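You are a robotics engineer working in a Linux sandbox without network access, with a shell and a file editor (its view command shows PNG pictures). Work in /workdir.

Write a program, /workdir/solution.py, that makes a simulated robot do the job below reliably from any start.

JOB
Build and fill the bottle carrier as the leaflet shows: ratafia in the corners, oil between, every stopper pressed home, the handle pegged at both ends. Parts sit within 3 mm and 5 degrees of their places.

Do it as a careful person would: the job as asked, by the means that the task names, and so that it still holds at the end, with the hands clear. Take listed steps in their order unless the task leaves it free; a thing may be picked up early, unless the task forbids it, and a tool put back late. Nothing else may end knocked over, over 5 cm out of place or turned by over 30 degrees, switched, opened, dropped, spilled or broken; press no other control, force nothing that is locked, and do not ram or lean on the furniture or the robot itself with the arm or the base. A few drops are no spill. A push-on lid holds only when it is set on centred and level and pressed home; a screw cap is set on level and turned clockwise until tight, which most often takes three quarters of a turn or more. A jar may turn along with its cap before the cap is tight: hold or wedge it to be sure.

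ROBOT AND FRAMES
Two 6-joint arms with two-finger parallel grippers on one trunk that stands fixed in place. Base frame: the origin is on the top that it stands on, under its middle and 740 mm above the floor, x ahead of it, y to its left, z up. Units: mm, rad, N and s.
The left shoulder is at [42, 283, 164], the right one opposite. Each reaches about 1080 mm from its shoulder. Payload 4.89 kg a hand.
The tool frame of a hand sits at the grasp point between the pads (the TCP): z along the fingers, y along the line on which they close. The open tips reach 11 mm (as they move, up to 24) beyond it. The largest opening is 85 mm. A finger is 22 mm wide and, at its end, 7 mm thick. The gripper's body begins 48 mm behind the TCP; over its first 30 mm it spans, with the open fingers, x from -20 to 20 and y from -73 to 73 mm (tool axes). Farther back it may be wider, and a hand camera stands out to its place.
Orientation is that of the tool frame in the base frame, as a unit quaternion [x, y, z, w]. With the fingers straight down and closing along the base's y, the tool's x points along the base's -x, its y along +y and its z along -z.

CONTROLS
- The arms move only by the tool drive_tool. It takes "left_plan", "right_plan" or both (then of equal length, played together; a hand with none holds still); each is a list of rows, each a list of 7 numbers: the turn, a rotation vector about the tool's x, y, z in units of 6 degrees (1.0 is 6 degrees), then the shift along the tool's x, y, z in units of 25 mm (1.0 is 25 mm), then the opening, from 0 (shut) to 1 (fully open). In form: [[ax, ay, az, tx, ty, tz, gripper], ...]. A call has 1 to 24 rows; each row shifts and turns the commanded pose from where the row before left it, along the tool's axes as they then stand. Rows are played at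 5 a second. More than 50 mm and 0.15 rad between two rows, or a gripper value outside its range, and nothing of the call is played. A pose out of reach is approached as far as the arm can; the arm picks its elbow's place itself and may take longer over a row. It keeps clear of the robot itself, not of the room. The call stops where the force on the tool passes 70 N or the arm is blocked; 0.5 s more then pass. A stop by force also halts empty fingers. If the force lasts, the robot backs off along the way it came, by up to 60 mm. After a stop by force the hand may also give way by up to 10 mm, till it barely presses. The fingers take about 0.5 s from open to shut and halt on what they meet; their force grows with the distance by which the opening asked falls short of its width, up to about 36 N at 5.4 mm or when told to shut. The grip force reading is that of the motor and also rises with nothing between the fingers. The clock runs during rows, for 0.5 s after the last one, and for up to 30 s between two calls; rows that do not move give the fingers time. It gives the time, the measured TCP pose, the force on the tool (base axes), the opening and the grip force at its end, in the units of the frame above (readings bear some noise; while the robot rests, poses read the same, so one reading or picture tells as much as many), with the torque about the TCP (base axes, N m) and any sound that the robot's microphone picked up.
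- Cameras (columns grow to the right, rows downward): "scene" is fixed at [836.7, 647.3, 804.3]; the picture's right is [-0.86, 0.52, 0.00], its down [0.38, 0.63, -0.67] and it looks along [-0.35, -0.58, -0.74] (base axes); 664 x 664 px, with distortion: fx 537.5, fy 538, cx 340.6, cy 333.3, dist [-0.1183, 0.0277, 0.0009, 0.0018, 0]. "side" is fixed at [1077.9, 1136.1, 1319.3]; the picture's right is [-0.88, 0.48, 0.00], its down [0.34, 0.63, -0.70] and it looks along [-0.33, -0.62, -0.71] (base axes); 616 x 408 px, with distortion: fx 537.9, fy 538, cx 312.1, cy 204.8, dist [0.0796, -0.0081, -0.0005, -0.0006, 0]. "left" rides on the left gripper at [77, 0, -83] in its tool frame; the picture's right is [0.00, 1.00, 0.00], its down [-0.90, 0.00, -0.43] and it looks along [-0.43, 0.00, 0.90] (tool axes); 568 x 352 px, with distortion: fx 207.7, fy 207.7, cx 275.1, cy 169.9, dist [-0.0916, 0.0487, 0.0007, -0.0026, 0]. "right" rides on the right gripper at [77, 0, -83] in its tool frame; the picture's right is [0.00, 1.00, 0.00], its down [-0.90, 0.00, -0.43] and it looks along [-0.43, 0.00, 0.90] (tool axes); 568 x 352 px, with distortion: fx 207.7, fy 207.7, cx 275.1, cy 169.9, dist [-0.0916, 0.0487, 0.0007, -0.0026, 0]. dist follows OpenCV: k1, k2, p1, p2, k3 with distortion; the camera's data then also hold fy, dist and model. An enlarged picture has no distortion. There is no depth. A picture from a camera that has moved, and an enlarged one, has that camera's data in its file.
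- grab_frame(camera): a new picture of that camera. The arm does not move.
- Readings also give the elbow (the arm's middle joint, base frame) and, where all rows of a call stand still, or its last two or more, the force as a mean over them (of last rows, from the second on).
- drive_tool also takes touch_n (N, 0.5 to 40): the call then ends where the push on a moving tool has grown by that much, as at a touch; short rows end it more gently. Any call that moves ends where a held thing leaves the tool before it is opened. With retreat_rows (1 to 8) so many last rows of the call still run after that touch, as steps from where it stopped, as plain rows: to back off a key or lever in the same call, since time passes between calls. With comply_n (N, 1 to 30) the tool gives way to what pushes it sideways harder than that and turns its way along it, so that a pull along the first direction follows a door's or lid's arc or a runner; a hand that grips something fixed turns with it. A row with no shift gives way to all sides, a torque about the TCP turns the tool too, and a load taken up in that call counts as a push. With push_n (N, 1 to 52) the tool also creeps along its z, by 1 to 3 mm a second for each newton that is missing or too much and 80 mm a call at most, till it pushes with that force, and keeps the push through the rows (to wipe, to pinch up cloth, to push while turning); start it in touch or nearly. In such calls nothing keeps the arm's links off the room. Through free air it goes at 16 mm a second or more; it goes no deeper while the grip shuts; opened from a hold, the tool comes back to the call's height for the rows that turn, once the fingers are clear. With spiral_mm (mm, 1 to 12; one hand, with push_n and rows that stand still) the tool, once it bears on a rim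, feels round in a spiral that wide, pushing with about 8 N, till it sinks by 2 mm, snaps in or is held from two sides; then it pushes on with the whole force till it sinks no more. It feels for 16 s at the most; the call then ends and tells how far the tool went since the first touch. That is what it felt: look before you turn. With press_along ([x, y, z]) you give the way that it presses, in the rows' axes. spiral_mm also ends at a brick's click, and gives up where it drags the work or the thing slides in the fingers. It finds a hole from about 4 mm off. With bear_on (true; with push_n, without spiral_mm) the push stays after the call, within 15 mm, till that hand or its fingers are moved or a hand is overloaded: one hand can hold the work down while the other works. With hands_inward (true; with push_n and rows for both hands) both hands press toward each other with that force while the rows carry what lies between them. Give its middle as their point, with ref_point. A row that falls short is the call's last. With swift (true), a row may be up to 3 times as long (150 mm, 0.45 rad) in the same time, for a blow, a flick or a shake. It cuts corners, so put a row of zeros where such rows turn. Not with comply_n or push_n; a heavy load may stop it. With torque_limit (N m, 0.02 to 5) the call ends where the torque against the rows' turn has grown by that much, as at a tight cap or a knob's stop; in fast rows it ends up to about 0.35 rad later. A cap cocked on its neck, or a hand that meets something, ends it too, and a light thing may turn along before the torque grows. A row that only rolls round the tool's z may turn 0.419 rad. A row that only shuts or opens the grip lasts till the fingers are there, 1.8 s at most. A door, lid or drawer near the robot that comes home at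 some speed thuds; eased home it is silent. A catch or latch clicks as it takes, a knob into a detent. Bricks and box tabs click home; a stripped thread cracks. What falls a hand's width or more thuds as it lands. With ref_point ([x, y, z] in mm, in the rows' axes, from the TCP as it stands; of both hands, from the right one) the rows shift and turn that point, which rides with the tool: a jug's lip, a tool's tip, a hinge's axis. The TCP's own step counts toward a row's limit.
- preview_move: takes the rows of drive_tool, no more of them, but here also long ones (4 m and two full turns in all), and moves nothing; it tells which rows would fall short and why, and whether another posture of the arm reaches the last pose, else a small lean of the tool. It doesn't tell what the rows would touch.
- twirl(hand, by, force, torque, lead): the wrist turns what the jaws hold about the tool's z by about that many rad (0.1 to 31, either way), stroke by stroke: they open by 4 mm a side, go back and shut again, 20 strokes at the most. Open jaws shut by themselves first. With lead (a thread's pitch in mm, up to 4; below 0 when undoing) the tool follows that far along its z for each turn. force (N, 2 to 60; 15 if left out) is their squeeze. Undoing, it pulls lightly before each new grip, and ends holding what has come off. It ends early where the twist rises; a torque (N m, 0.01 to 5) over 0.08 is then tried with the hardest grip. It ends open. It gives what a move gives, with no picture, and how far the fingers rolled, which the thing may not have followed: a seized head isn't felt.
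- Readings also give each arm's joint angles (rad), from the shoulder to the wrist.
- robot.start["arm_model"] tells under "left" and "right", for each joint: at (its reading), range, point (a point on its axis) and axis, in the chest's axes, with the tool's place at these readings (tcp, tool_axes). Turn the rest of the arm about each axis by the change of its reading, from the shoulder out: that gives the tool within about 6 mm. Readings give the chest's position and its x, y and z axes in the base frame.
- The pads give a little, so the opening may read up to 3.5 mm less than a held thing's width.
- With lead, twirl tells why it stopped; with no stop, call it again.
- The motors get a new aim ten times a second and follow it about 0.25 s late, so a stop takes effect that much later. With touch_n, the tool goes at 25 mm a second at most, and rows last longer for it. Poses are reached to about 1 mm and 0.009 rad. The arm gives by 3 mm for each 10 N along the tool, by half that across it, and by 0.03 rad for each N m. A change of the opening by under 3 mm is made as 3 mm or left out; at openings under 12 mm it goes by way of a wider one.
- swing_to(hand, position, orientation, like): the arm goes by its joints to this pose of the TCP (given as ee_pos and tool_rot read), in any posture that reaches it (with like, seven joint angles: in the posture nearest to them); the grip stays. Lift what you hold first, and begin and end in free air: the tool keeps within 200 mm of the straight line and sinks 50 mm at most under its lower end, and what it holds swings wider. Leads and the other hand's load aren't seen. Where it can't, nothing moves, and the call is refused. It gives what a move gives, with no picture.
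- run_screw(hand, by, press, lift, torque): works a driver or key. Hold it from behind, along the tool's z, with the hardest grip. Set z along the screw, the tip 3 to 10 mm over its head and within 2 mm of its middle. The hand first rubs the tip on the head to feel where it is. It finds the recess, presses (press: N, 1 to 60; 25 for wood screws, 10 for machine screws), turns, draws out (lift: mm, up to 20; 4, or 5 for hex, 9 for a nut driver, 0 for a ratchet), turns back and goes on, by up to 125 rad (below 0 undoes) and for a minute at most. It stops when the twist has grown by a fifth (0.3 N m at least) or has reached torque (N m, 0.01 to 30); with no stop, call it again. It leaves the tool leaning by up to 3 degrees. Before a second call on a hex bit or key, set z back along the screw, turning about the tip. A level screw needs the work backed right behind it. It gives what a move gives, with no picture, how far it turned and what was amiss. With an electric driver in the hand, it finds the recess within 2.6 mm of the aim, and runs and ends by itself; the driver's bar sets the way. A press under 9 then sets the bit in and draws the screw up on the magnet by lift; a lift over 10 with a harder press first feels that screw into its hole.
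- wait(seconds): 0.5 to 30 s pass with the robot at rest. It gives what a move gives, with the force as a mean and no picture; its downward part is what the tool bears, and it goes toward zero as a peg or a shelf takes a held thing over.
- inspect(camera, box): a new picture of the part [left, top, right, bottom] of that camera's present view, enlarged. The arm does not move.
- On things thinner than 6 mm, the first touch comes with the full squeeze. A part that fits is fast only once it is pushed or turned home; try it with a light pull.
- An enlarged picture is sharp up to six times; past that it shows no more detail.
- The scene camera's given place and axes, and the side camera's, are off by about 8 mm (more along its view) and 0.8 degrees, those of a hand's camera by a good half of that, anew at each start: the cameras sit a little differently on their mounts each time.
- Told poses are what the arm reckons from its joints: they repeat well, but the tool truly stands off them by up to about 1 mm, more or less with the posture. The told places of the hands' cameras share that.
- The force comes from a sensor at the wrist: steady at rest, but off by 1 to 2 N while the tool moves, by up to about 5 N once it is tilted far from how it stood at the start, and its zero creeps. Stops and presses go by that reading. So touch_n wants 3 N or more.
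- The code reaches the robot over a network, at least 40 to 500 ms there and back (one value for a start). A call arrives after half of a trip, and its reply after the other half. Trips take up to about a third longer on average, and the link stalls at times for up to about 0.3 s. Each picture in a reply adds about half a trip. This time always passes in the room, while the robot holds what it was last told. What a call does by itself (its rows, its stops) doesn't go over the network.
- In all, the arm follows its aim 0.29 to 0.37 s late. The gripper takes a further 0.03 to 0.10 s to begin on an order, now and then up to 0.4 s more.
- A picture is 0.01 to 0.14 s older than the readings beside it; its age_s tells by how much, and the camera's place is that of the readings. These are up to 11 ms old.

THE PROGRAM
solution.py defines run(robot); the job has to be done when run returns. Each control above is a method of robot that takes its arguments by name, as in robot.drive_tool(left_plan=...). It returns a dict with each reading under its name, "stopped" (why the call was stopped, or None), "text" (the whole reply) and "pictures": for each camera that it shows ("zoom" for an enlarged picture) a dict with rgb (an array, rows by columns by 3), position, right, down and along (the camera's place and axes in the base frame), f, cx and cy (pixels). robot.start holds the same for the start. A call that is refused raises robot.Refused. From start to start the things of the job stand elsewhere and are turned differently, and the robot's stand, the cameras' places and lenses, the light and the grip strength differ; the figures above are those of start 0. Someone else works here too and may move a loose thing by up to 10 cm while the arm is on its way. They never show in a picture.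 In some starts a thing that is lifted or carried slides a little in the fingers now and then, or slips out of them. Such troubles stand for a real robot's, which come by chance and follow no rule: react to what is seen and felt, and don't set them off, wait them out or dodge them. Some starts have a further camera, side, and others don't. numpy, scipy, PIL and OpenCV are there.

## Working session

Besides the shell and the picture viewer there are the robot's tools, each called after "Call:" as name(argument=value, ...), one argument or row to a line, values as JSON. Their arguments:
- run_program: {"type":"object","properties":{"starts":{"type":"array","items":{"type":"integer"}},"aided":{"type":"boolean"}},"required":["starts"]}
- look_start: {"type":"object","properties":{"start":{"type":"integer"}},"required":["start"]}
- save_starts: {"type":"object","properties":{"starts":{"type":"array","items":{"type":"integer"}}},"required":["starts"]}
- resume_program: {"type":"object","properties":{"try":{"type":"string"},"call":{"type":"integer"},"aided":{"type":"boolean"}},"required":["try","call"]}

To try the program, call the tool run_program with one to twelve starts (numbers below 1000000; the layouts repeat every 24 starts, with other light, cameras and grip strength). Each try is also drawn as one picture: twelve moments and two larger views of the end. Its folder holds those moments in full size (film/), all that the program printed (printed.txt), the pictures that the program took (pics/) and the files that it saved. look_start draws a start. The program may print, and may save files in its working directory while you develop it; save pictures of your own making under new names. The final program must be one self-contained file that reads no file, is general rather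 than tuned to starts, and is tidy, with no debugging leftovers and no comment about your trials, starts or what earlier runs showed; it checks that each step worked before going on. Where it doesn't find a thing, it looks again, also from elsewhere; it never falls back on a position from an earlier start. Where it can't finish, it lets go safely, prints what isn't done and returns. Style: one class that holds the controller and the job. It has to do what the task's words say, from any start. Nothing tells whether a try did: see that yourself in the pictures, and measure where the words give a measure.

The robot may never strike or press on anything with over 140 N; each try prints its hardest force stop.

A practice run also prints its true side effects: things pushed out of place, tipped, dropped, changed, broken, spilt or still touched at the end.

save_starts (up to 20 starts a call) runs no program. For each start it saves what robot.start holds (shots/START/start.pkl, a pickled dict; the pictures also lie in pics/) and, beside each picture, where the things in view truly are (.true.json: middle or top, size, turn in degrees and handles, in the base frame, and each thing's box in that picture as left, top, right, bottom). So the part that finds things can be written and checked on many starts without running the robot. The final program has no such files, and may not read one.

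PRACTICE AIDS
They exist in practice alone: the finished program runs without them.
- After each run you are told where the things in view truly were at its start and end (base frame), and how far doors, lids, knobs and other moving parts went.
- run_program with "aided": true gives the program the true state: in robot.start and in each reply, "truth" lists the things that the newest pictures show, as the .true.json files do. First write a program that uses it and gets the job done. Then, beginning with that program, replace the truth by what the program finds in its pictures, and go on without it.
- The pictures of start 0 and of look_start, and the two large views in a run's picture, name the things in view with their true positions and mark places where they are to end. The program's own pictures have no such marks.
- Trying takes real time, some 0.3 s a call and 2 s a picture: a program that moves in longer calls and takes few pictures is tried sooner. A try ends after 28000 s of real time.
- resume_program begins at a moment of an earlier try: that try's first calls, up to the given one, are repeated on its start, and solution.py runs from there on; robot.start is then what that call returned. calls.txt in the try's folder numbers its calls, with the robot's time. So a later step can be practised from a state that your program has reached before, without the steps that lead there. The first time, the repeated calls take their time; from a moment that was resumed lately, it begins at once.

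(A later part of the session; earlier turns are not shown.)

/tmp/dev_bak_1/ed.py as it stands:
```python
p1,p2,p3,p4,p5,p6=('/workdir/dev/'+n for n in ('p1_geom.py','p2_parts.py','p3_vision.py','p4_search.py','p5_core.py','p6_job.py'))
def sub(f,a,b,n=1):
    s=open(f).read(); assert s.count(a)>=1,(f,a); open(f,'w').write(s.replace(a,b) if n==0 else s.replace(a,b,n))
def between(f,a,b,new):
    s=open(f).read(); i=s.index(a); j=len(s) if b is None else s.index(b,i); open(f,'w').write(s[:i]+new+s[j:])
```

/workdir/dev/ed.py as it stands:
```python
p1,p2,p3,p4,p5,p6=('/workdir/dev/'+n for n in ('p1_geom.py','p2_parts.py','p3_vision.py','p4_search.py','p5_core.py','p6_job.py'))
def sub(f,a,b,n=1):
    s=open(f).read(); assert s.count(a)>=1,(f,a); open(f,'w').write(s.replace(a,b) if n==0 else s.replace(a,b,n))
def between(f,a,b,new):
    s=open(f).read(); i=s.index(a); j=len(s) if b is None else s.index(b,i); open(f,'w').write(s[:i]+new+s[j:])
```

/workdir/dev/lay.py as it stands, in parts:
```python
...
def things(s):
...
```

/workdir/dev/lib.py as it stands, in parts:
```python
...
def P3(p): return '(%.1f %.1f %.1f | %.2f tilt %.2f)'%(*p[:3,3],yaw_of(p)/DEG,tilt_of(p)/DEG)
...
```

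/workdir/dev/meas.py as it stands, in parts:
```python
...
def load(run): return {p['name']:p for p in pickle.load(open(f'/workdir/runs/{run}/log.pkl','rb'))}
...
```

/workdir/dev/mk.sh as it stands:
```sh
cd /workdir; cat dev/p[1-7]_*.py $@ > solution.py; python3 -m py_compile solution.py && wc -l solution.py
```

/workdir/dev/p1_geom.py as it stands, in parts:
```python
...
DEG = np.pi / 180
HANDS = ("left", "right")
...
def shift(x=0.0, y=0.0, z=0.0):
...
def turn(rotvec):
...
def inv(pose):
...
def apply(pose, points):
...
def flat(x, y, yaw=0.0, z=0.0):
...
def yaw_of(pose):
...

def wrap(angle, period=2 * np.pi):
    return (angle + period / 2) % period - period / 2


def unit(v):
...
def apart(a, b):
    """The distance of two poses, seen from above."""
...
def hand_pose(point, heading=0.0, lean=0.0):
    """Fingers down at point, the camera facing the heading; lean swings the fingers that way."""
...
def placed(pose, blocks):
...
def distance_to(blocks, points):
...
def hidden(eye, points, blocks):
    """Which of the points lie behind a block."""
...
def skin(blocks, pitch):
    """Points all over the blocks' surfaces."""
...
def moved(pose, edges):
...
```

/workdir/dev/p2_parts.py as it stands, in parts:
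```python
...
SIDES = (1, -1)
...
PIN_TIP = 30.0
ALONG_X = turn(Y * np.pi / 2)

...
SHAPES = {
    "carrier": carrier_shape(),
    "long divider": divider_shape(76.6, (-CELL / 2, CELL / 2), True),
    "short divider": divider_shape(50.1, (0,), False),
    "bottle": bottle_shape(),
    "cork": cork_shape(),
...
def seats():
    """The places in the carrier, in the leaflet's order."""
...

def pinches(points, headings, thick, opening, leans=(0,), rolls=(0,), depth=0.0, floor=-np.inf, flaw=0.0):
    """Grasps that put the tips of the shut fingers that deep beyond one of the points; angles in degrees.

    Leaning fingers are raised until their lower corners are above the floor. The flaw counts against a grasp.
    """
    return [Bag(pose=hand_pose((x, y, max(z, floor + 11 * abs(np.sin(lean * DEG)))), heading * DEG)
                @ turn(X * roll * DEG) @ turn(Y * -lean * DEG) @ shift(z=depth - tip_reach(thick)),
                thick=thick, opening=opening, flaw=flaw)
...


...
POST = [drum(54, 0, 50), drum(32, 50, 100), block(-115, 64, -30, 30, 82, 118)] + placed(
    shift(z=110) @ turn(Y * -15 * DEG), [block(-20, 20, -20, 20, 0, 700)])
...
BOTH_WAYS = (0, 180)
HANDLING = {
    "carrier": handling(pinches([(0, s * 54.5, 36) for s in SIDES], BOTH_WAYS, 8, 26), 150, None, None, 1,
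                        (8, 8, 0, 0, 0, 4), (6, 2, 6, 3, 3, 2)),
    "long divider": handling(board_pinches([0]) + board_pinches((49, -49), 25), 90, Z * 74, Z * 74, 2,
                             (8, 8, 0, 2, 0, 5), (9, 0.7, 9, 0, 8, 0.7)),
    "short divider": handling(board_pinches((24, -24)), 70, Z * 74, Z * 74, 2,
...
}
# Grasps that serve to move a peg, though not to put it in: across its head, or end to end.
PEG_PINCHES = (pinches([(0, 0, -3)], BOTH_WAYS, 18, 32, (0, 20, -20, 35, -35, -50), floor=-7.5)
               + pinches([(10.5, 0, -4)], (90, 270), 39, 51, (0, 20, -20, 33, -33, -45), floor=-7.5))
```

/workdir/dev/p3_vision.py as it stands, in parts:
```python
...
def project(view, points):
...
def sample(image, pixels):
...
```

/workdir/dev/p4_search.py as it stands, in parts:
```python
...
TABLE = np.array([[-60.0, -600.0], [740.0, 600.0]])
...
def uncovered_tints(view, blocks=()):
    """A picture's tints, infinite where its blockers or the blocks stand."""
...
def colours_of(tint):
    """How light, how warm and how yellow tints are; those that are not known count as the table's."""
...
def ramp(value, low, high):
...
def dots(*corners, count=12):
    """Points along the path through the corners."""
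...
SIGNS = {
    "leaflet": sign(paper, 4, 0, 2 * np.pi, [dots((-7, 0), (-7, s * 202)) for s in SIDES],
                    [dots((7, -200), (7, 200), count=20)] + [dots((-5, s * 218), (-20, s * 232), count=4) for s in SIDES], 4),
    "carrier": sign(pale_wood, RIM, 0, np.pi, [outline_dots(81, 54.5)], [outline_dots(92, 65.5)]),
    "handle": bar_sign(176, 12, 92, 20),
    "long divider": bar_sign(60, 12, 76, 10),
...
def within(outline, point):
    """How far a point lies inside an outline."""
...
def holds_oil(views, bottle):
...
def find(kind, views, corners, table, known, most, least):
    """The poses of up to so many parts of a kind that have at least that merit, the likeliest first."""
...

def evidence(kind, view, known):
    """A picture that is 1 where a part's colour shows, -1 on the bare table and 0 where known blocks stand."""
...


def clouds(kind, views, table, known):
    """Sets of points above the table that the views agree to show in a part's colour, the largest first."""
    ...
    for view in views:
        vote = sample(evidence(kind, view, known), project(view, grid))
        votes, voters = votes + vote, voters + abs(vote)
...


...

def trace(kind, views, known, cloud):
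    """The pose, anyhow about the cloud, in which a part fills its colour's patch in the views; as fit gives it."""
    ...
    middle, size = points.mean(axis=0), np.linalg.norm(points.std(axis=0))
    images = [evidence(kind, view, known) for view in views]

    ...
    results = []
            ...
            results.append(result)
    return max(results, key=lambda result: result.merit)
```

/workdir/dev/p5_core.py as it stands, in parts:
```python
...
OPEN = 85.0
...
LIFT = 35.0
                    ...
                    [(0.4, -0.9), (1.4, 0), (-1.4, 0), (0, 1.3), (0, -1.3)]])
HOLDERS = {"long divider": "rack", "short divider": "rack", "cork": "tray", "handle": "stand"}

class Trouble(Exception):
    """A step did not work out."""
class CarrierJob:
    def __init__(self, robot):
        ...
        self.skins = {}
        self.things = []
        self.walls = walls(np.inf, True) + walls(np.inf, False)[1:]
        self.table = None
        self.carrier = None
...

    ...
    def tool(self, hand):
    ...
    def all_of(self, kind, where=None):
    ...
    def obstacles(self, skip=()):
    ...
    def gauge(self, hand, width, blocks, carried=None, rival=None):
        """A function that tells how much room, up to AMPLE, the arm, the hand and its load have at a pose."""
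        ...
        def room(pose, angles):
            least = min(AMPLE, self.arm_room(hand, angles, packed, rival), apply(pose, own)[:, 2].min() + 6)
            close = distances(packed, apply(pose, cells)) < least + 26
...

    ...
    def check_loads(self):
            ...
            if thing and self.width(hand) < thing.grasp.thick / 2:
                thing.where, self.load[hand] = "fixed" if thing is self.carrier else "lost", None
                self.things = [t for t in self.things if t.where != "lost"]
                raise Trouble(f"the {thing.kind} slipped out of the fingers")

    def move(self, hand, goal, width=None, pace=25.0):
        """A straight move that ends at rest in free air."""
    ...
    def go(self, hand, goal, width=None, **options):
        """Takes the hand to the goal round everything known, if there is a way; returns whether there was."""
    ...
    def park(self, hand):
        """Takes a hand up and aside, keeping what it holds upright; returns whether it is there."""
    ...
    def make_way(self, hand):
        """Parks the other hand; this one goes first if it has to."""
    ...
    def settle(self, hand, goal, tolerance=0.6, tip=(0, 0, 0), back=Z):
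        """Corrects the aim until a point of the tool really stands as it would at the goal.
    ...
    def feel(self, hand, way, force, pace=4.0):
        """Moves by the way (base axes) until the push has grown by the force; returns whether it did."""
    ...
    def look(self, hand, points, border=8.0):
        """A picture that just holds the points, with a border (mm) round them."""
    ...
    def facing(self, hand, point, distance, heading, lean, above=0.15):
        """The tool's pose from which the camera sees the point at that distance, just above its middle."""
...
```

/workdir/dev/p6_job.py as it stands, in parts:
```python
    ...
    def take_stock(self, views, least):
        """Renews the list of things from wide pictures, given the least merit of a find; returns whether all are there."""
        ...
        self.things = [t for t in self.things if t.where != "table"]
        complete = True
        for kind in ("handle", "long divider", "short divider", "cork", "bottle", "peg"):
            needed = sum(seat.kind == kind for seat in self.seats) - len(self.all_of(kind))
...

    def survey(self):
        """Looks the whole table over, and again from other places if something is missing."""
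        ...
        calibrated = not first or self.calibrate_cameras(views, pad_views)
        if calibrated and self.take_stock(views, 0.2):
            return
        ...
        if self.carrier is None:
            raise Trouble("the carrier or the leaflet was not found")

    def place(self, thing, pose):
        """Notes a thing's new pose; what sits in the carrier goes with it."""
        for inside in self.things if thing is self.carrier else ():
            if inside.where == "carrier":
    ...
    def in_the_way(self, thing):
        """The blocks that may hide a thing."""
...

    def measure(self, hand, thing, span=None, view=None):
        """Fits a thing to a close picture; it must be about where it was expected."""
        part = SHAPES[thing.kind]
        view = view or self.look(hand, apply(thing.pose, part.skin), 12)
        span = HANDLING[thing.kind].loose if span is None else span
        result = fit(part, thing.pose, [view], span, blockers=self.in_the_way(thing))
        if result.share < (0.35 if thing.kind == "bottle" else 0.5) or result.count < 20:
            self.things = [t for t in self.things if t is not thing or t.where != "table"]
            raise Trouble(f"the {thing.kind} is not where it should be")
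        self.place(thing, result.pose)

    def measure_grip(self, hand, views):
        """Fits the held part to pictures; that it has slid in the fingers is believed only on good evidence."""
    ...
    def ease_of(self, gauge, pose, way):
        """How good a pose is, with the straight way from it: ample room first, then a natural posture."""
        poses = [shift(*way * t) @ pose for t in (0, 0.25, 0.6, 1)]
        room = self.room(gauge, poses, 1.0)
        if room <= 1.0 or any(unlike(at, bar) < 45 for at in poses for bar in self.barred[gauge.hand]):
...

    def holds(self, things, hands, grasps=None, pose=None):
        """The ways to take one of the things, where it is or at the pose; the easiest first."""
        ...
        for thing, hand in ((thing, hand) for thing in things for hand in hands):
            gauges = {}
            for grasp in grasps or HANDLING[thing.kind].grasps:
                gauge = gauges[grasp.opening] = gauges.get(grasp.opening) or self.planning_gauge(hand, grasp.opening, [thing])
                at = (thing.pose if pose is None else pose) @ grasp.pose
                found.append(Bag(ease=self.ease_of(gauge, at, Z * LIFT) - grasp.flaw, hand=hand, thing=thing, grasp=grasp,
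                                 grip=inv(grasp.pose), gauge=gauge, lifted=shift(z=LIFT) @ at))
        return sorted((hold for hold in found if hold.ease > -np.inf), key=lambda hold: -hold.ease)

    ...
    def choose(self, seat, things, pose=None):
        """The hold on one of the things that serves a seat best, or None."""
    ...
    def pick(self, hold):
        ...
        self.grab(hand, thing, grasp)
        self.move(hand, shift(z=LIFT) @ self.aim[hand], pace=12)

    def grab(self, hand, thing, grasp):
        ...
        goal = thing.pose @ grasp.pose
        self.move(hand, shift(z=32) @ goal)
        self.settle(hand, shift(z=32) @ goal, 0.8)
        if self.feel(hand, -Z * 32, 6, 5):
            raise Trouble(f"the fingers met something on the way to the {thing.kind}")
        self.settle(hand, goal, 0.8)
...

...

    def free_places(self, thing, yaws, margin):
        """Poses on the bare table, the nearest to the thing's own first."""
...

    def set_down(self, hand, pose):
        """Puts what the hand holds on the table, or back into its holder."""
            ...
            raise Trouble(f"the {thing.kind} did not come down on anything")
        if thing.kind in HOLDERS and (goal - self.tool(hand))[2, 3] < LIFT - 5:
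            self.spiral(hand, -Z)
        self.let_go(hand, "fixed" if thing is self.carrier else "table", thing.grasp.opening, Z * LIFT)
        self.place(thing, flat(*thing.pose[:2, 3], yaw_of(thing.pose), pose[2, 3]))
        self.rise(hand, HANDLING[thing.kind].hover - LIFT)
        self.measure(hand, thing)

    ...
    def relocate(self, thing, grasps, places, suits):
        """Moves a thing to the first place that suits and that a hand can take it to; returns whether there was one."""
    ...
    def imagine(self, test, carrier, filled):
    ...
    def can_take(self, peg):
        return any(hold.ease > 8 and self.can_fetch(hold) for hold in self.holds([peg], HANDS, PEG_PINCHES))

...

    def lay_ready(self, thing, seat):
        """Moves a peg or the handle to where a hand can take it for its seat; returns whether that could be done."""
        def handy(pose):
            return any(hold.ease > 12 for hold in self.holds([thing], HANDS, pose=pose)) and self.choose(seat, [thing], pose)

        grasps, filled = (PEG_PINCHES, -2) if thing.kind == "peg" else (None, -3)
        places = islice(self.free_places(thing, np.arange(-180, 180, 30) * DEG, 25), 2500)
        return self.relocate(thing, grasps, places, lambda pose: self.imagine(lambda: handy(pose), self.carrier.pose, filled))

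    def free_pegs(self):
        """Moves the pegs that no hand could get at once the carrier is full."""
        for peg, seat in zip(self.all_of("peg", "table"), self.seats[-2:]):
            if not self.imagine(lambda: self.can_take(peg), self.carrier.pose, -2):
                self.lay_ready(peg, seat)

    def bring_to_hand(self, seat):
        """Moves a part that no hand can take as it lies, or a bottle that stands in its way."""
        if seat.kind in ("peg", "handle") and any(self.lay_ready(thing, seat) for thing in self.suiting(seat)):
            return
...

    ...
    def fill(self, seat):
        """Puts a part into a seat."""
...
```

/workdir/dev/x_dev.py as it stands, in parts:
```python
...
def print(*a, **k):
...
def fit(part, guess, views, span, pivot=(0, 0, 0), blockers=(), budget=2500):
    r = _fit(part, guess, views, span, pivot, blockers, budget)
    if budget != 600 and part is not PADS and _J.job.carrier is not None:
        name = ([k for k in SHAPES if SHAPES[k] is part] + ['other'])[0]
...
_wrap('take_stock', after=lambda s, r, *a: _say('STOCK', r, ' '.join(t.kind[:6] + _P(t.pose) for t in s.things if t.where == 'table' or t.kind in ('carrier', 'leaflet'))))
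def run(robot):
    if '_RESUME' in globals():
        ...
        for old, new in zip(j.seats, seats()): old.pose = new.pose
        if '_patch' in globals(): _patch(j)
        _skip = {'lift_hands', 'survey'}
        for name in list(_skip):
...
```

View /tmp/m.png

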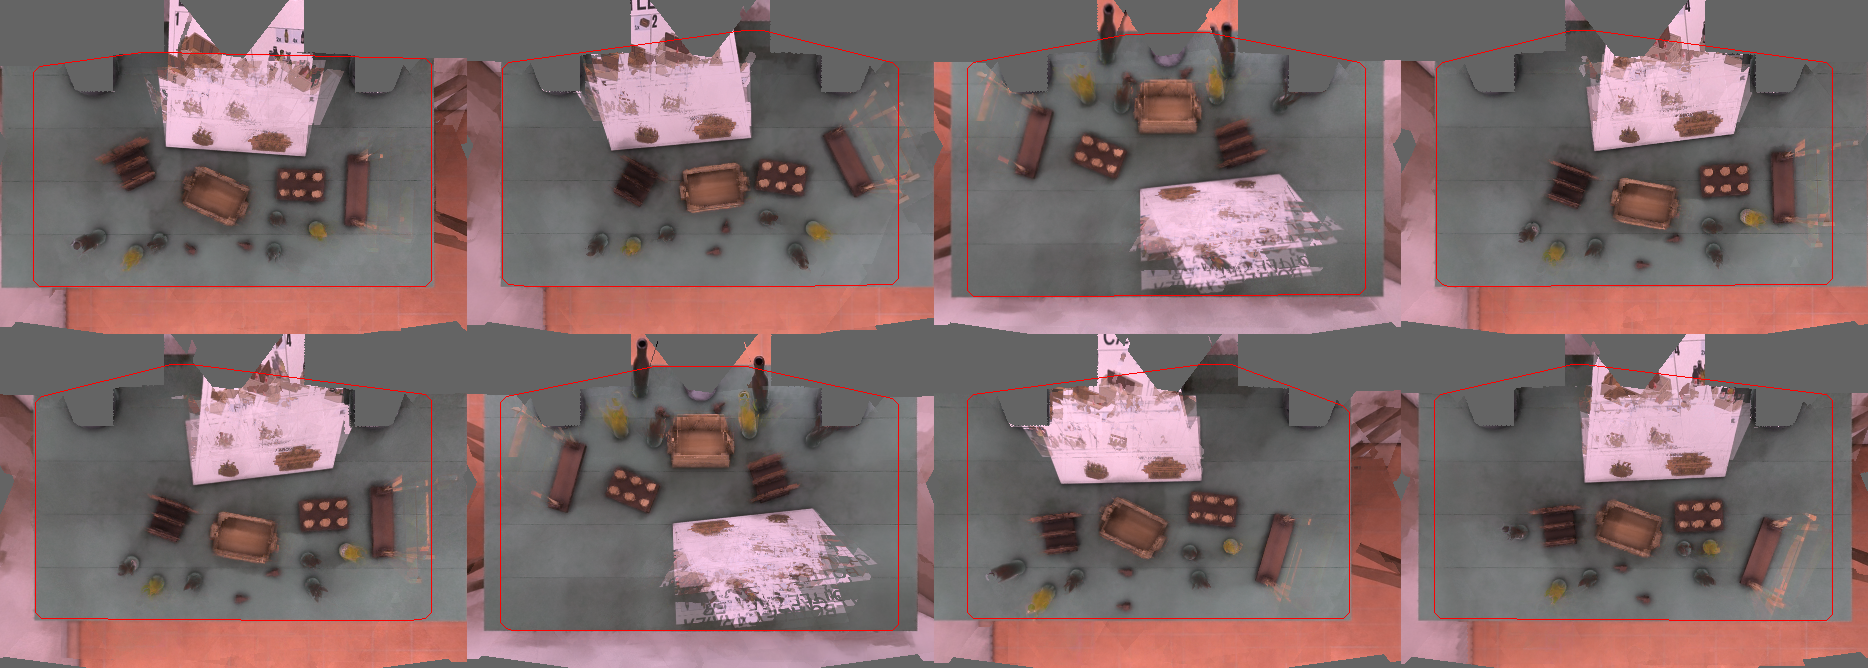

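```bash
cd /workdir && cp -r dev /tmp/dev_before_rescue && python3 - <<'E'
exec(open('/workdir/dev/ed.py').read())
sub(p1,'''def wrap(angle''','''def askew(pose):
    return pose[2, 2] < np.cos(8 * DEG)


def wrap(angle''')
# ---- parts
sub(p2,'''def pinches(points, headings, thick, opening, leans=(0,), rolls=(0,), depth=0.0, floor=-np.inf, flaw=0.0):''',
'''def pinches(points, headings, thick, opening, leans=(0,), rolls=(0,), depth=0.0, floor=-np.inf, flaw=0.0, lying=UPRIGHT):''')
sub(p2,'''    Leaning fingers are raised until their lower corners are above the floor. The flaw counts against a grasp.
    """
    return [Bag(pose=hand_pose(''','''    Leaning fingers are raised until their lower corners are above the floor. The flaw counts against a grasp.
    All is given for the part at the pose lying.
    """
    return [Bag(pose=inv(lying) @ hand_pose(''')
sub(p2,'ALONG_X = turn(Y * np.pi / 2)','UPRIGHT, ALONG_X = np.eye(4), turn(Y * np.pi / 2)')
between(p2,'# Grasps that serve to move a peg',None,'''

def fallen_board_pinches(place):
    """Across a divider that lies flat, or on the faces of one that stands on its head."""
    flat_ways = [shift(0, s * 25, 2.5) @ turn(X * s * np.pi / 2) for s in SIDES]
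    across = [grasp for lying in flat_ways for grasp in
              pinches([(0, 0, 0)], BOTH_WAYS, 50, 64, (32, -32, 45, 56), floor=0.3, lying=lying)]
    return across + pinches([(s * place, 0, 18) for s in SIDES], BOTH_WAYS, 5, 22, (135, -135))


def shifting(grasps, *rests):
    """Grasps that serve to move a part, though not to put it in, and the ways in which it may be laid down."""
    return Bag(grasps=grasps, rests=rests)


SHIFTING = {
    "long divider": shifting(fallen_board_pinches(49), ALONG_X, inv(ALONG_X)),
    "short divider": shifting(fallen_board_pinches(24), ALONG_X, inv(ALONG_X)),
    "bottle": shifting(HANDLING["bottle"].grasps, UPRIGHT),
    "cork": shifting(pinches([(0, 0, 21.5)], range(0, 360, 60), 27, 38, (55, -55, 90, -90, 148, -148), depth=1),
                     UPRIGHT, ALONG_X, inv(ALONG_X)),
    "handle": shifting(HANDLING["handle"].grasps
                       + pinches([(s * 89.3, 0, 105) for s in SIDES], (90, 270), 8, 26, (38, -38, 52, -52), depth=3, flaw=30),
                       UPRIGHT),
    "peg": shifting(pinches([(0, 0, -3)], BOTH_WAYS, 18, 32, (0, 20, -20, 35, -35, -50), floor=-7.5)
                    + pinches([(10.5, 0, -4)], (90, 270), 39, 51, (0, 20, -20, 33, -33, -45), floor=-7.5), UPRIGHT),
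}


def way_out(part, tool):
    """The direction in which the fingers leave a part at that pose: up, but between the pads if it lies askew."""
    return unit(Z - tool[:3, 1] * tool[2, 1]) if askew(part) else Z


''')
# ---- search
between(p4,'def evidence(','def clouds(','''def evidence(kind, view, table, known):
    """A picture that is 1 where a part's colour shows, -1 on the bare table, and 0 off it or where known blocks stand."""
    tint = uncovered_tints(view, known)
    colours = colours_of(tint)
    value = 1.15 * ramp(SIGNS[kind].colour(colours), 0.45, 0.7) - 0.85 * ramp(colours.warm, 0.25, 0.12) - 0.15
    border = np.c_[dots(*table[:, 0], table[0, 0]), np.zeros(12 * len(table))]
    border = border[apply(inv(view.pose), border)[:, 2] > 50]
    top = cv2.fillConvexPoly(np.zeros(value.shape, np.uint8), cv2.convexHull(project(view, border).astype(np.int32)), 1)
    return np.pad((value * top * np.isfinite(tint[..., 0]))[1:-1, 1:-1], 1).astype(np.float32)


''')
sub(p4,'sample(evidence(kind, view, known)','sample(evidence(kind, view, table, known)')
sub(p4,'def trace(kind, views, known, cloud):','def trace(kind, views, table, known, cloud):')
sub(p4,'images = [evidence(kind, view, known)','images = [evidence(kind, view, table, known)')
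sub(p4,'''    return max(results, key=lambda result: result.merit)
''','''    best = max(results, key=lambda result: result.merit)
    axis, step = {"cork": (Z, 2), "peg": (X, 90)}.get(kind, (Z, 180))
    best.pose = max((best.pose @ turn(axis * spin * DEG) for spin in range(0, 360, step)), key=lambda pose: pose[2] @ [1, 0, 1, 0])
    return best
''')
# ---- core
sub(p5,'''        self.things = []
''','''        self.things = []
        self.upset = set()
''')
sub(p5,'rival), apply(pose, own)[:, 2].min() + 6)','rival), apply(pose, points)[:, 2].min() + 6)')
sub(p5,'''                thing.where, self.load[hand] = "fixed" if thing is self.carrier else "lost", None
                self.things = [t for t in self.things if t.where != "lost"]
''','''                thing.where, self.load[hand] = "fixed" if thing is self.carrier else "table", None
                self.upset.add(thing.kind)
''')
# ---- job
between(p6,'''        complete = True
''','    def survey(self','''        for kind in LOOSE:
            known = self.obstacles(skip=self.all_of(HOLDERS.get(kind))) + bases
            poses = find(kind, views, TABLE, self.table, known, self.missing(kind), least) if self.missing(kind) else []
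            self.enlist(kind, poses, [t for t in old if t.kind == kind and not askew(t.pose)], views)
        return not any(map(self.missing, LOOSE))

    def missing(self, kind):
        return sum(seat.kind == kind for seat in self.seats) - len(self.all_of(kind))

    def enlist(self, kind, poses, old, views):
        """Lists the parts found upright at the poses, and old ones that may be hidden.

        Where one of the kind has fallen, only those are believed that still stand in their old places.
        """
        if kind in self.upset and kind in HOLDERS:
            self.things += [t for t in old if any(apart(t.pose, pose) < 4 for pose in poses)]
            return
        for pose in poses:
            self.things.append(Bag(kind=kind, pose=pose, where="table", oil=kind == "bottle" and holds_oil(views, pose)))
            if kind in HOLDERS and all(apart(pose, holder.pose) > 10 for holder in self.all_of(HOLDERS[kind])):
                self.things.append(Bag(kind=HOLDERS[kind], pose=flat(*pose[:2, 3], yaw_of(pose)), where="fixed"))
        unseen = [t for t in old if kind not in self.upset and all(apart(t.pose, pose) > 15 for pose in poses)]
        self.things += unseen[:self.missing(kind)]

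    def look_round(self, points):
        """Close pictures of the points from all the sides that a free hand gets to."""
        middle, views = points.mean(axis=0), []
        for hand in sorted(HANDS, key=lambda h: np.linalg.norm(self.arms[h].points[0] - middle)):
            if len(views) < 3 and not self.load[hand]:
                self.make_way(hand)
                for heading in np.arange(-150, 180, 60) * DEG:
                    if any(self.go(hand, self.facing(hand, middle, 340, heading, lean * DEG), OPEN) for lean in (-15, 5)):
                        views.append(self.look(hand, points, 45))
                self.park(hand)
        return views

    def hunt(self, kind, views):
        """Looks closely at whatever has the colour of a missing part, which may lie anyhow."""
        known = lambda: self.obstacles(skip=self.all_of(HOLDERS.get(kind)))
        for cloud in clouds(kind, views, self.table, known())[:self.missing(kind) + 3]:
            if self.missing(kind) and np.median(distance_to(known(), cloud)) > 3:
                close = self.look_round(cloud)
                result = trace(kind, close, self.table, known(), cloud) if len(close) > 1 else None
                if result and result.share > 0.65 and result.merit > 0.3:
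                    self.things.append(Bag(kind=kind, pose=result.pose, where="table", oil=False))
                    self.upset.add(kind)

''')
sub(p6,'''            raise Trouble("the carrier or the leaflet was not found")
''','''            raise Trouble("the carrier or the leaflet was not found")
        for kind in LOOSE:
            if kind != "bottle" and self.missing(kind):
                self.hunt(kind, views)
''')
sub(p5,'HOLDERS = {','LOOSE = ("handle", "long divider", "short divider", "cork", "bottle", "peg")\nHOLDERS = {')
sub(p6,'''        poses = [shift(*way * t) @ pose for t in (0, 0.25, 0.6, 1)]
''','''        if pose[2, 2] > -np.cos(62 * DEG) or gauge.lowest(pose) < 0:
            return -np.inf
        poses = [shift(*way * t) @ pose for t in (0, 0.25, 0.6, 1)]
''')
sub(p6,'''            gauges = {}
''','''            gauges, place = {}, thing.pose if pose is None else pose
''')
sub(p6,'''                at = (thing.pose if pose is None else pose) @ grasp.pose
                found.append(Bag(ease=self.ease_of(gauge, at, Z * LIFT) - grasp.flaw, hand=hand, thing=thing, grasp=grasp,
                                 grip=inv(grasp.pose), gauge=gauge, lifted=shift(z=LIFT) @ at))
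''','''                at = place @ grasp.pose
                way = way_out(place, at) * LIFT
                found.append(Bag(ease=self.ease_of(gauge, at, way) - grasp.flaw, hand=hand, thing=thing, grasp=grasp,
                                 grip=inv(grasp.pose), gauge=gauge, lifted=shift(*way) @ at))
''')
sub(p6,'''        self.move(hand, shift(z=LIFT) @ self.aim[hand], pace=12)
''','''        self.move(hand, shift(*way_out(thing.pose, self.aim[hand]) * LIFT) @ self.aim[hand], pace=12)
''')
sub(p6,'''        self.move(hand, shift(z=32) @ goal)
        self.settle(hand, shift(z=32) @ goal, 0.8)
        if self.feel(hand, -Z * 32, 6, 5):
''','''        way = way_out(thing.pose, goal) * 32
        self.move(hand, shift(*way) @ goal)
        self.settle(hand, shift(*way) @ goal, 0.8)
        if self.feel(hand, -way, 6, 5):
''')
sub(p6,'''    def measure(self, hand, thing, span=None, view=None):
        """Fits a thing to a close picture; it must be about where it was expected."""
        part = SHAPES[thing.kind]
        view = view or self.look(hand, apply(thing.pose, part.skin), 12)
        span = HANDLING[thing.kind].loose if span is None else span
        result = fit(part, thing.pose, [view], span, blockers=self.in_the_way(thing))
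''','''    def measure(self, hand, thing):
        """Fits a thing to a close picture; it must be about where it was expected, and lie the same way up."""
        part, span, lying = SHAPES[thing.kind], HANDLING[thing.kind].loose, UPRIGHT
        view = self.look(hand, apply(thing.pose, part.skin), 12)
        if askew(thing.pose):
            span, lying = [6, 6, 0, 0, 0, 5 * DEG], shift(*-apply(thing.pose, part.skin.mean(axis=0))) @ thing.pose
            part = Bag(blocks=placed(lying, part.blocks), edges=moved(lying, part.edges), tone=part.tone)
        result = fit(part, thing.pose @ inv(lying), [view], span, blockers=self.in_the_way(thing))
''')
sub(p6,'''        self.place(thing, result.pose)

    def measure_grip''','''        self.place(thing, result.pose @ lying)

    def measure_grip''')
between(p6,'    def free_places(','    def set_down(','''    def free_places(self, thing, yaws, margin, rests=(UPRIGHT,)):
        """Poses on the bare table, the nearest to the thing's own first."""
        blocks, points = self.obstacles([thing]), SHAPES[thing.kind].skin
        points = points[::len(points) // 400 + 1]
        arm = np.linalg.norm(points[:, :2], axis=1).max()
        steps = [(x, y, yaw, rest) for x in range(-260, 261, 20) for y in range(-260, 261, 20) for yaw in yaws for rest in rests]
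        for x, y, yaw, rest in sorted(steps, key=lambda step: np.hypot(*step[:2]) + arm * abs(step[2])):
            pose = flat(thing.pose[0, 3] + x, thing.pose[1, 3] + y, yaw_of(thing.pose) + yaw, -apply(rest, points)[:, 2].min()) @ rest
            if within(self.table, pose[:2, 3]) > arm + 10 and np.linalg.norm(pose[:2, 3]) > 170:
                near = [b for b in blocks if apart(b[0], pose) < arm + margin + np.linalg.norm(b[1])]
                if distance_to(near + POST, apply(pose, points)).min() > margin:
                    yield pose

''')
sub(p6,'''        if thing.kind in HOLDERS and (goal - self.tool(hand))[2, 3] < LIFT - 5:
''','''        if thing.kind in HOLDERS and not askew(pose) and pose[2, 3] > 3 and (goal - self.tool(hand))[2, 3] < LIFT - 5:
''')
sub(p6,'''        self.place(thing, flat(*thing.pose[:2, 3], yaw_of(thing.pose), pose[2, 3]))
''','''        self.place(thing, shift(*(thing.pose - pose)[:2, 3]) @ pose)
''')
sub(p6,'self.holds([peg], HANDS, PEG_PINCHES))','self.holds([peg], HANDS, SHIFTING["peg"].grasps))')
between(p6,'    def lay_ready(','    def free_pegs(','''    def lay_ready(self, thing, seat):
        """Moves a part to where a hand can take it for its seat; returns whether that could be done."""
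        def handy(pose):
            return any(hold.ease > 12 for hold in self.holds([thing], HANDS, pose=pose)) and self.choose(seat, [thing], pose)

        def handy_at_the_end(pose):
            return self.imagine(lambda: handy(pose), self.carrier.pose, -2)

        way = SHIFTING[thing.kind]
        places = islice(self.free_places(thing, np.arange(-180, 180, 30) * DEG, 25, way.rests), 2500 * len(way.rests))
        self.upset.add(thing.kind)
        return self.relocate(thing, way.grasps, places, handy_at_the_end if thing.kind == "peg" else handy)

''')
sub(p6,'''        if seat.kind in ("peg", "handle") and any(self.lay_ready''','''        if any(self.lay_ready''')
E
grep -n "self.measure(" dev/p6_job.py; sh dev/mk.sh dev/x_dev.py
```

```text
237:        self.measure(hand, thing)
294:        self.measure(hand, thing)
409:        self.measure(hand, self.carrier)
457:            self.measure(hand, self.carrier)
499:            self.measure(hand, self.carrier)
2057 solution.py
```

```bash
cd /workdir && python3 - <<'E'
exec(open('/workdir/dev/ed.py').read())
sub(p6,'unseen = [t for t in old if kind not in self.upset and all(','unseen = [t for t in old if all(')
sub(p6,'if kind in self.upset and kind in HOLDERS:','if kind in self.upset:')
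sub(p6,'if calibrated and self.take_stock(views, 0.2):','if calibrated and not self.upset and self.take_stock(views, 0.2):')
sub(p6,'''                    self.upset.add(kind)
''','''                    self.upset |= HOLDERS.keys() & {kind}
''')
sub(p6,'''        self.upset.add(thing.kind)
        return self.relocate''','''        self.upset |= HOLDERS.keys() & {thing.kind}
        return self.relocate''')
sub(p5,'self.upset.add(thing.kind)','self.upset |= HOLDERS.keys() & {thing.kind}')
x='/workdir/dev/x_dev.py'
sub(x,"_skip = {'lift_hands', 'survey'}","_skip = set() if '_SURVEY' in globals() else {'lift_hands', 'survey'}")
sub(x,"        if '_patch' in globals(): _patch(j)","        vars(j).setdefault('upset', set())\n        if '_patch' in globals(): _patch(j)")
sub(x,"if budget != 600 and","if budget not in (600, 800) and")
sub(x,"def run(robot):",'''_trace = trace
def trace(kind, views, table, known, cloud):
    r = _trace(kind, views, table, known, cloud)
    _say('TRACE fit%d' % len(_J.fits), kind, [v.id for v in views], 'cloud', len(cloud), _F(cloud.mean(0)), '->', _P(r.pose), 'zz %.2f sh %.2f merit %.2f n %d' % (r.pose[2, 2], r.share, r.merit, r.count), 'low %.1f' % apply(r.pose, SHAPES[kind].skin)[:, 2].min())
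    _J.fits.append(dict(kind=kind, guess=r.pose, pose=r.pose, span=np.zeros(6), pivot=np.zeros(3), blockers=list(known), views=[(v.id, v.pose) for v in views], cloud=cloud))
    return r
_wrap('survey', after=_check)
def run(robot):''')
E
cat > /tmp/patch.py <<'E'
_SURVEY = True
def _patch(j):
    j.upset = {"short divider"}
    j.barred = {h: [] for h in HANDS}
    def build(s):
        for seat in s.seats[:3]:
            if seat.part is None: s.fill(seat)
    CarrierJob.build = build
    CarrierJob.undone = lambda s: [1 for seat in s.seats[:3] if seat.part is None]
    CarrierJob.undone = lambda s: ["x" for seat in s.seats[:3] if seat.part is None]
E
tail -5 runs/036_start72/log.txt | cut -c1-200; tail -2 runs/036_start72/calls.txt; python3 dev/res.py 036_start72 152 /tmp/patch.py
```

```text
 863.5 #293 CHECK
 863.5 #293 PRINT Trouble: no short divider was found within reach
 863.5 #293 CHECK
 863.5 #293 CHECK
 863.5 #293 PRINT Not done: short divider not in place; bottle not in place; bottle not in place; bottle not in place; bottle not in place; bottle not in place; bottle not in place; cork not in place;
292 859.9 s inspect
293 863.5 s drive_tool
2076 solution.py
```

Call:
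resume_program(
  try="036_start72",
  call=152,
)

```text
start 72: the program ran to its end; ended at 687 s after 110 calls; force stops 0; side effects: none; picture: runs/040_start72/film.png
truly, at the start (base frame, mm): wooden bottle carrier middle [457.0, 30.0, 29.0], turned 80.0 degrees; long divider middle [364.0, -179.0, 37.0], turned 71.0 degrees; short divider middle [448.0, -209.0, 37.0], turned 71.0 degrees; short divider middle [406.0, -194.0, 37.0], turned 71.0 degrees; small ratafia bottle middle [586.0, -118.0, 63.0], turned 41.0 degrees; small oil bottle middle [594.0, -231.0, 63.0], turned 72.0 degrees; small ratafia bottle middle [538.0, -306.0, 63.0], turned 177.0 degrees; small ratafia bottle middle [525.0, 221.0, 63.0], turned 115.0 degrees; small oil bottle middle [497.0, 336.0, 63.0], turned -22.0 degrees; small ratafia bottle middle [600.0, 235.0, 63.0], turned 90.0 degrees; carrier handle middle [412.0, 441.0, 100.0], turned -178.0 degrees; handle peg middle [640.0, 25.0, 9.0], turned -91.0 degrees; handle peg middle [565.0, 114.0, 9.0], turned 103.0 degrees; cork stopper middle [418.0, 221.0, 21.0], turned 94.0 degrees; cork stopper middle [415.0, 269.0, 21.0], turned 94.0 degrees; cork stopper middle [412.0, 317.0, 21.0], turned 94.0 degrees
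truly, at the end (base frame, mm): wooden bottle carrier middle [457.0, -10.0, 29.0], turned 120.0 degrees; long divider middle [457.0, -10.0, 31.0], turned 120.0 degrees; short divider middle [470.0, -33.0, 31.0], turned 30.0 degrees; short divider middle [444.0, 13.0, 31.0], turned 29.0 degrees; small ratafia bottle middle [586.0, -118.0, 63.0], turned 41.0 degrees; small oil bottle middle [594.0, -231.0, 63.0], turned 72.0 degrees; small ratafia bottle middle [538.0, -306.0, 63.0], turned 177.0 degrees; small ratafia bottle middle [525.0, 221.0, 63.0], turned 115.0 degrees; small oil bottle middle [497.0, 336.0, 63.0], turned -22.0 degrees; small ratafia bottle middle [600.0, 235.0, 63.0], turned 90.0 degrees; carrier handle middle [412.0, 441.0, 100.0], turned -178.0 degrees; handle peg middle [640.0, 25.0, 9.0], turned -91.0 degrees; handle peg middle [565.0, 114.0, 9.0], turned 103.0 degrees; cork stopper middle [418.0, 221.0, 21.0], turned 94.0 degrees; cork stopper middle [415.0, 269.0, 21.0], turned 94.0 degrees; cork stopper middle [412.0, 317.0, 21.0], turned 94.0 degrees
The carrier is built and filled.
```

```bash
cd /workdir && grep -v "w 85.0" runs/040_start72/log.txt | cut -c1-190 | head -60
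```

```text
 410.6 #152 CHECK
 531.9 #201 STOCK False leafle(276.5 88.3 0.0|6.9 t0.0) carrie(456.6 -10.1 0.0|119.6 t0.0) handle(412.0 440.8 12.0|1.7 t0.0) cork(417.8 221.4 6.0|0.0 t0.0) cork(414.8 269.5 6.0|0.0 t0.0) cor
 573.3 #214 TRACE fit0 short divider [21, 22, 23, 24, 25, 26] cloud 1075 [415.3 -337.8 28.2] -> (390.2 -334.0 1.7|58.9 t88.2) zz 0.03 sh 0.91 merit 0.70 n 1413 low -1.3
 573.3 #214 CHECK
 573.3 #214 CHECK
 573.3 #214 PICK right short divider (390.2 -334.0 1.7|58.9 t88.2) heading -121 tilt 33 cpu 25
 583.3 #215   drive right {} w 64 -> 64.0 (409.3 -256.2 509.6|-179.9 t0.3) F [0.2 -0.3 0.5]  
 591.0 #218   fit1 other [27] sh 0.90 n 211 d [0.1 0.3 0.0] [-0.0 0.0 -0.0] (411.7 -346.7 2.4|-0.0 t0.0)
 593.2 #219   settle  [0.53 0.01 0.06] [-0.09 -0.09 -0.21]
 595.4 #220   drive right {'touch_n': 6} w None -> 64.4 (405.5 -356.6 23.9|59.8 t32.5) F [-1.6 0.4 1.6]  
 595.4 #220   settle  [0.26 -0.51 0.09] [-0.16 -0.03 -0.17]
 597.1 #221   drive right {} w 0 -> 50.0 (404.8 -356.5 24.7|59.9 t32.5) F [-0.1 0.5 6.4]  
 599.3 #222 CHECK
 599.3 #222 SETDOWN right (390.2 -334.0 50.1|58.9 t90.0)
 610.7 #226   settle [-0.4 0.7 0.1] [0.22 -0.28 0.38] [0.01 0.21 0.05]
 614.2 #227   drive right {'touch_n': 4} w None -> 50.0 (384.9 -301.5 62.2|148.6 t58.2) F [0.6 2.3 5.2] stopped in row 14 (right hand): TO 
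 615.8 #228   drive right {} w 64 -> 63.6 (384.9 -301.6 62.2|148.6 t58.2) F [0.4 2.3 4.6]  
 620.1 #231   fit2 other [28] sh 0.69 n 162 d [1.4 -0.8 0.0] [-0.0 0.0 -1.4] (404.8 -313.5 50.1|-1.4 t0.0)
 620.1 #231 PICK right short divider (391.4 -334.6 50.1|57.5 t90.0) heading 57 tilt 62 cpu 26
 622.4 #232   drive right {} w 22 -> 21.8 (385.1 -301.5 132.1|148.6 t58.2) F [0.2 2.3 3.4]  
 630.3 #235   fit3 other [29] sh 0.89 n 84 d [-0.9 0.5 0.0] [-0.0 0.0 -0.3] (403.9 -313.0 50.1|-0.3 t0.0)
 632.6 #236   settle  [-0.22 -0.03 0.13] [0.15 -0.22 -0.18]
 634.7 #237   drive right {'touch_n': 6} w None -> 21.8 (419.9 -288.3 85.7|-123.0 t62.2) F [2.5 -1.4 0.9]  
 634.7 #237   settle  [-0.20 0.05 0.18] [0.03 -0.16 -0.08]
 636.3 #238   drive right {} w 0 -> 4.8 (419.9 -288.3 85.8|-123.0 t62.2) F [2.9 -1.3 0.7]  
 638.5 #239 CHECK
 652.9 #242   watch True (398.6 86.3 284.8|119.9 t29.8)
 652.9 #243   fit4 carrier [30] sh 0.94 n 491 d [-0.2 0.2 0.0] [0.0 0.0 -0.0] (456.5 -10.4 0.0|119.6 t0.0)
 652.9 #245   fit5 carrier [32] sh 0.98 n 414 d [0.4 -0.6 0.0] [0.0 0.0 0.1] (456.9 -9.7 0.0|119.7 t0.0)
 652.9 #245   fit6 short divider [31, 32] sh 0.84 n 291 d [0.3 0.3 -0.5] [-0.0 2.3 -0.1] (468.2 -33.7 79.0|29.5 t2.1)
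 652.9 #245   fit7 short divider [31, 32] sh 0.89 n 309 d [0.6 0.2 0.3] [0.0 3.0 0.0] (468.0 -33.9 79.5|29.6 t2.8)
 655.7 #247   fit8 carrier [33] sh 0.96 n 493 d [-0.0 -0.1 0.0] [0.0 0.0 -0.0] (456.6 -10.3 0.0|119.5 t0.0)
 655.7 #249   fit9 carrier [35] sh 0.96 n 407 d [0.5 -0.5 0.3] [0.0 0.0 0.1] (456.8 -9.6 0.3|119.6 t0.0)
 655.7 #249   fit10 short divider [34, 35] sh 0.92 n 319 d [0.9 -0.5 0.6] [0.0 0.4 0.1] (469.6 -34.0 65.2|29.5 t0.7)
 655.7 #249   fit11 short divider [34, 35] sh 0.92 n 319 d [0.6 -0.5 0.2] [0.0 -0.0 0.1] (469.6 -34.0 65.1|29.5 t0.3)
 664.8 #254   settle [-0.1 -0.6 -0.3][0.8 0.3 -0.3][-0.1 -0.1 1.1] [0.12 -0.24 -0.33] [-0.01 -0.13 0.11]
 666.8 #255   drive right {'touch_n': 4} w None -> 4.8 (437.1 -51.0 107.5|-150.5 t30.5) F [-1.0 0.8 2.9]  
 670.3 #256   drive right {'touch_n': 6} w None -> 4.8 (437.6 -51.1 61.4|-150.5 t30.5) F [-1.0 1.0 3.0] stopped in row 14 (right hand): TO 
 670.3 #256   slide_in True short 1.39
 671.8 #257   drive right {} w 17 -> 16.6 (437.6 -51.1 61.3|-150.5 t30.5) F [-1.3 0.9 2.7]  
 674.4 #258 CHECK
 677.4 #259 CHECK
 686.5 #262 PRINT The carrier is built and filled.
```

View /workdir/runs/040_start72/film.png

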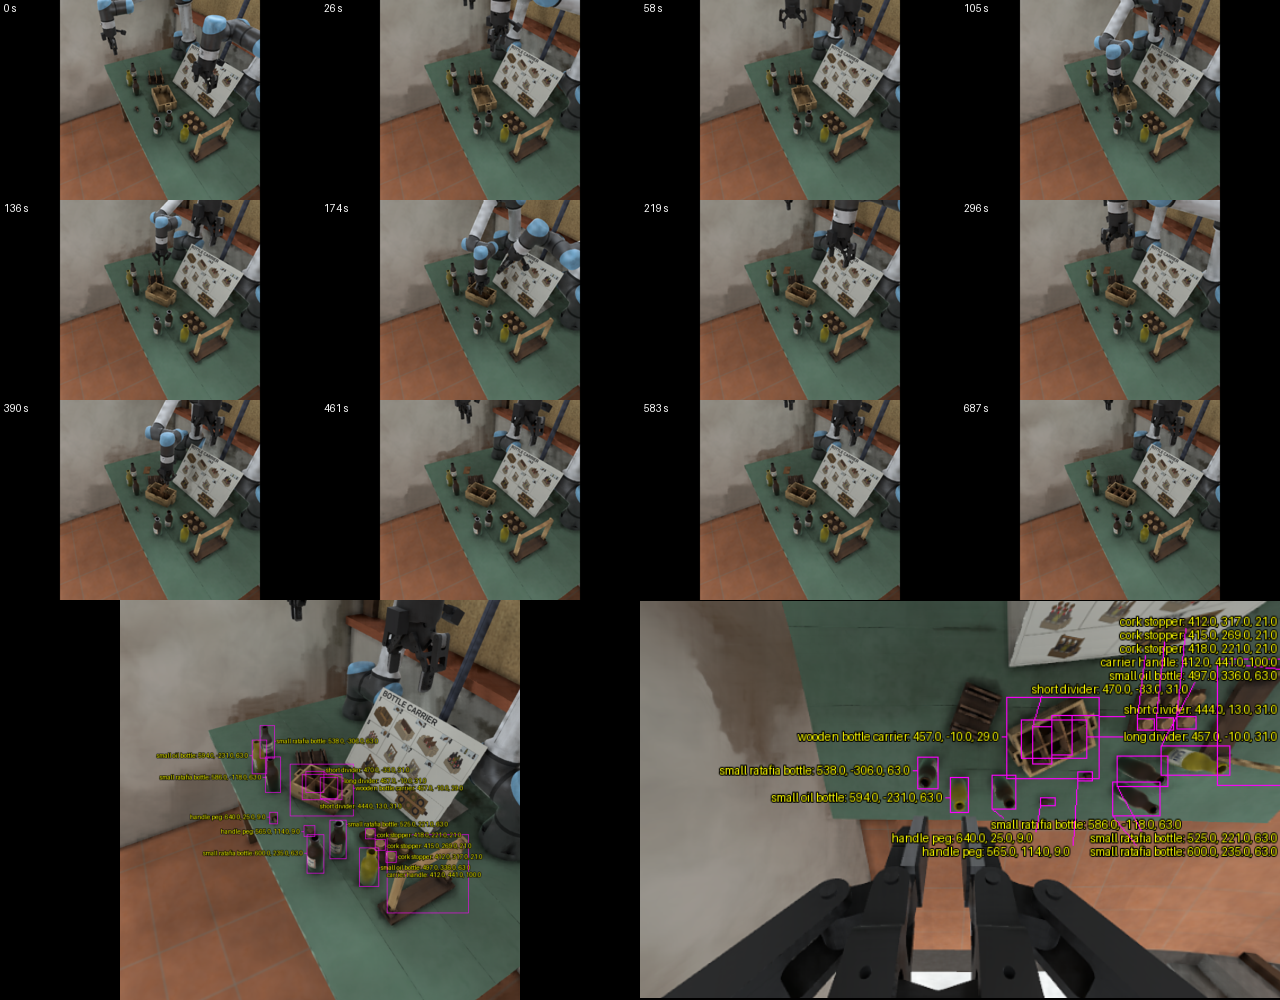

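```bash
cd /workdir && python3 - <<'E'
exec(open('/workdir/dev/ed.py').read())
between(p4,'''    best = max(results, key=lambda result: result.merit)
''',None,'''    best = max(results, key=lambda result: result.merit)
    best.pose = at_rest(kind, best.pose)
    return best


def at_rest(kind, pose):
    """A pose that looks the same: the best way up, and level with the table if it is nearly so."""
    axis, step = {"cork": (Z, 2), "peg": (X, 90)}.get(kind, (Z, 180))
    pose = max((pose @ turn(axis * spin * DEG) for spin in range(0, 360, step)), key=lambda at: at[2, 0] + at[2, 2])
    points, up = SHAPES[kind].skin, pose[2, :3]
    middle, tilt = points.mean(axis=0), np.cross(np.round(up), up)
    level = pose @ shift(*middle) @ turn(tilt) @ shift(*-middle)
    height = apply(level, points)[:, 2].min()
    return shift(z=-height) @ level if abs(up).max() > np.cos(5 * DEG) and abs(height) < 2 else pose


''')
E
cat > /tmp/patch.py <<'E'
_SURVEY = True
def _patch(j):
    j.upset = set(HOLDERS)
E
python3 dev/res.py 038_start4 206 /tmp/patch.py; grep -E "DROP|TRUTH" runs/038_start4/log.txt | cut -c1-120; python3 - <<'E'
exec(open('/workdir/dev/lib.py').read())
p=flat(10,20,1,2)@turn(X*88*DEG)@turn(Z*.03); print(P3(at_rest('short divider',p)), at_rest('short divider',p)[2].round(3))
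p=flat(10,20,1,13)@turn(X*93*DEG); print(at_rest('cork',p)[2].round(3))
E
```

```text
2079 solution.py
 119.3 #44 DROP long divider 110 (340.0 -257.5 71.1|115.6 t1.0)
 137.9 #52 DROP short divider 0 (350.2 -301.0 46.8|115.8 t0.0)
 173.0 #64 DROP cork 110 (430.0 245.2 150.1|-0.0 t0.0)
 194.2 #72 DROP cork 0 (382.8 247.9 41.0|-0.0 t0.0)
 215.8 #80 DROP cork 0 (428.3 197.4 41.0|0.5 t0.1)
 243.2 #90 DROP cork 110 (429.4 79.7 150.8|-0.0 t0.0)
 269.6 #101 DROP peg 0 (596.6 -125.1 43.8|-134.3 t0.0)
 293.4 #110 DROP peg 110 (584.2 39.0 153.3|-107.3 t0.0)
 320.5 #120 DROP bottle 0 (533.1 245.3 34.5|-0.0 t0.1)
 367.6 #140 DROP bottle 110 (526.4 -167.8 144.4|0.0 t0.0)
 395.7 #152 DROP handle 110 (419.8 366.0 156.3|177.2 t0.2)
 535.1 #206 TRUTH wooden bottle carrier [435.0, -54.0, 29.0] 67.0 0
 535.1 #206 TRUTH long divider [355.0, -246.0, 32.0] 114.0 39
 535.1 #206 TRUTH short divider [392.0, -281.0, 37.0] 115.0 8
 535.1 #206 TRUTH short divider [349.0, -301.0, 37.0] 115.0 0
 535.1 #206 TRUTH small ratafia bottle [525.0, -168.0, 63.0] 103.0 0
 535.1 #206 TRUTH small oil bottle [603.0, -295.0, 63.0] 52.0 0
 535.1 #206 TRUTH small ratafia bottle [556.0, -406.0, 63.0] 77.0 0
 535.1 #206 TRUTH small ratafia bottle [503.0, 125.0, 63.0] 126.0 0
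 535.1 #206 TRUTH small oil bottle [532.0, 246.0, 63.0] 110.0 0
 535.1 #206 TRUTH small ratafia bottle [598.0, 119.0, 63.0] 35.0 0
 535.1 #206 TRUTH carrier handle [419.0, 365.0, 100.0] 177.0 0
 535.1 #206 TRUTH handle peg [576.0, -122.0, 9.0] 43.0 0
 535.1 #206 TRUTH handle peg [593.0, 16.0, 9.0] 77.0 0
 535.1 #206 TRUTH cork stopper [430.0, 80.0, 15.0] 86.0 0
 535.1 #206 TRUTH cork stopper [428.0, 197.0, 21.0] 84.0 0
 535.1 #206 TRUTH cork stopper [430.0, 245.0, 21.0] 76.0 0
(10.0 20.0 2.5 | 57.33 tilt 90.00) [0.  1.  0.  2.5]
[ 1.    0.   -0.   12.81]
```

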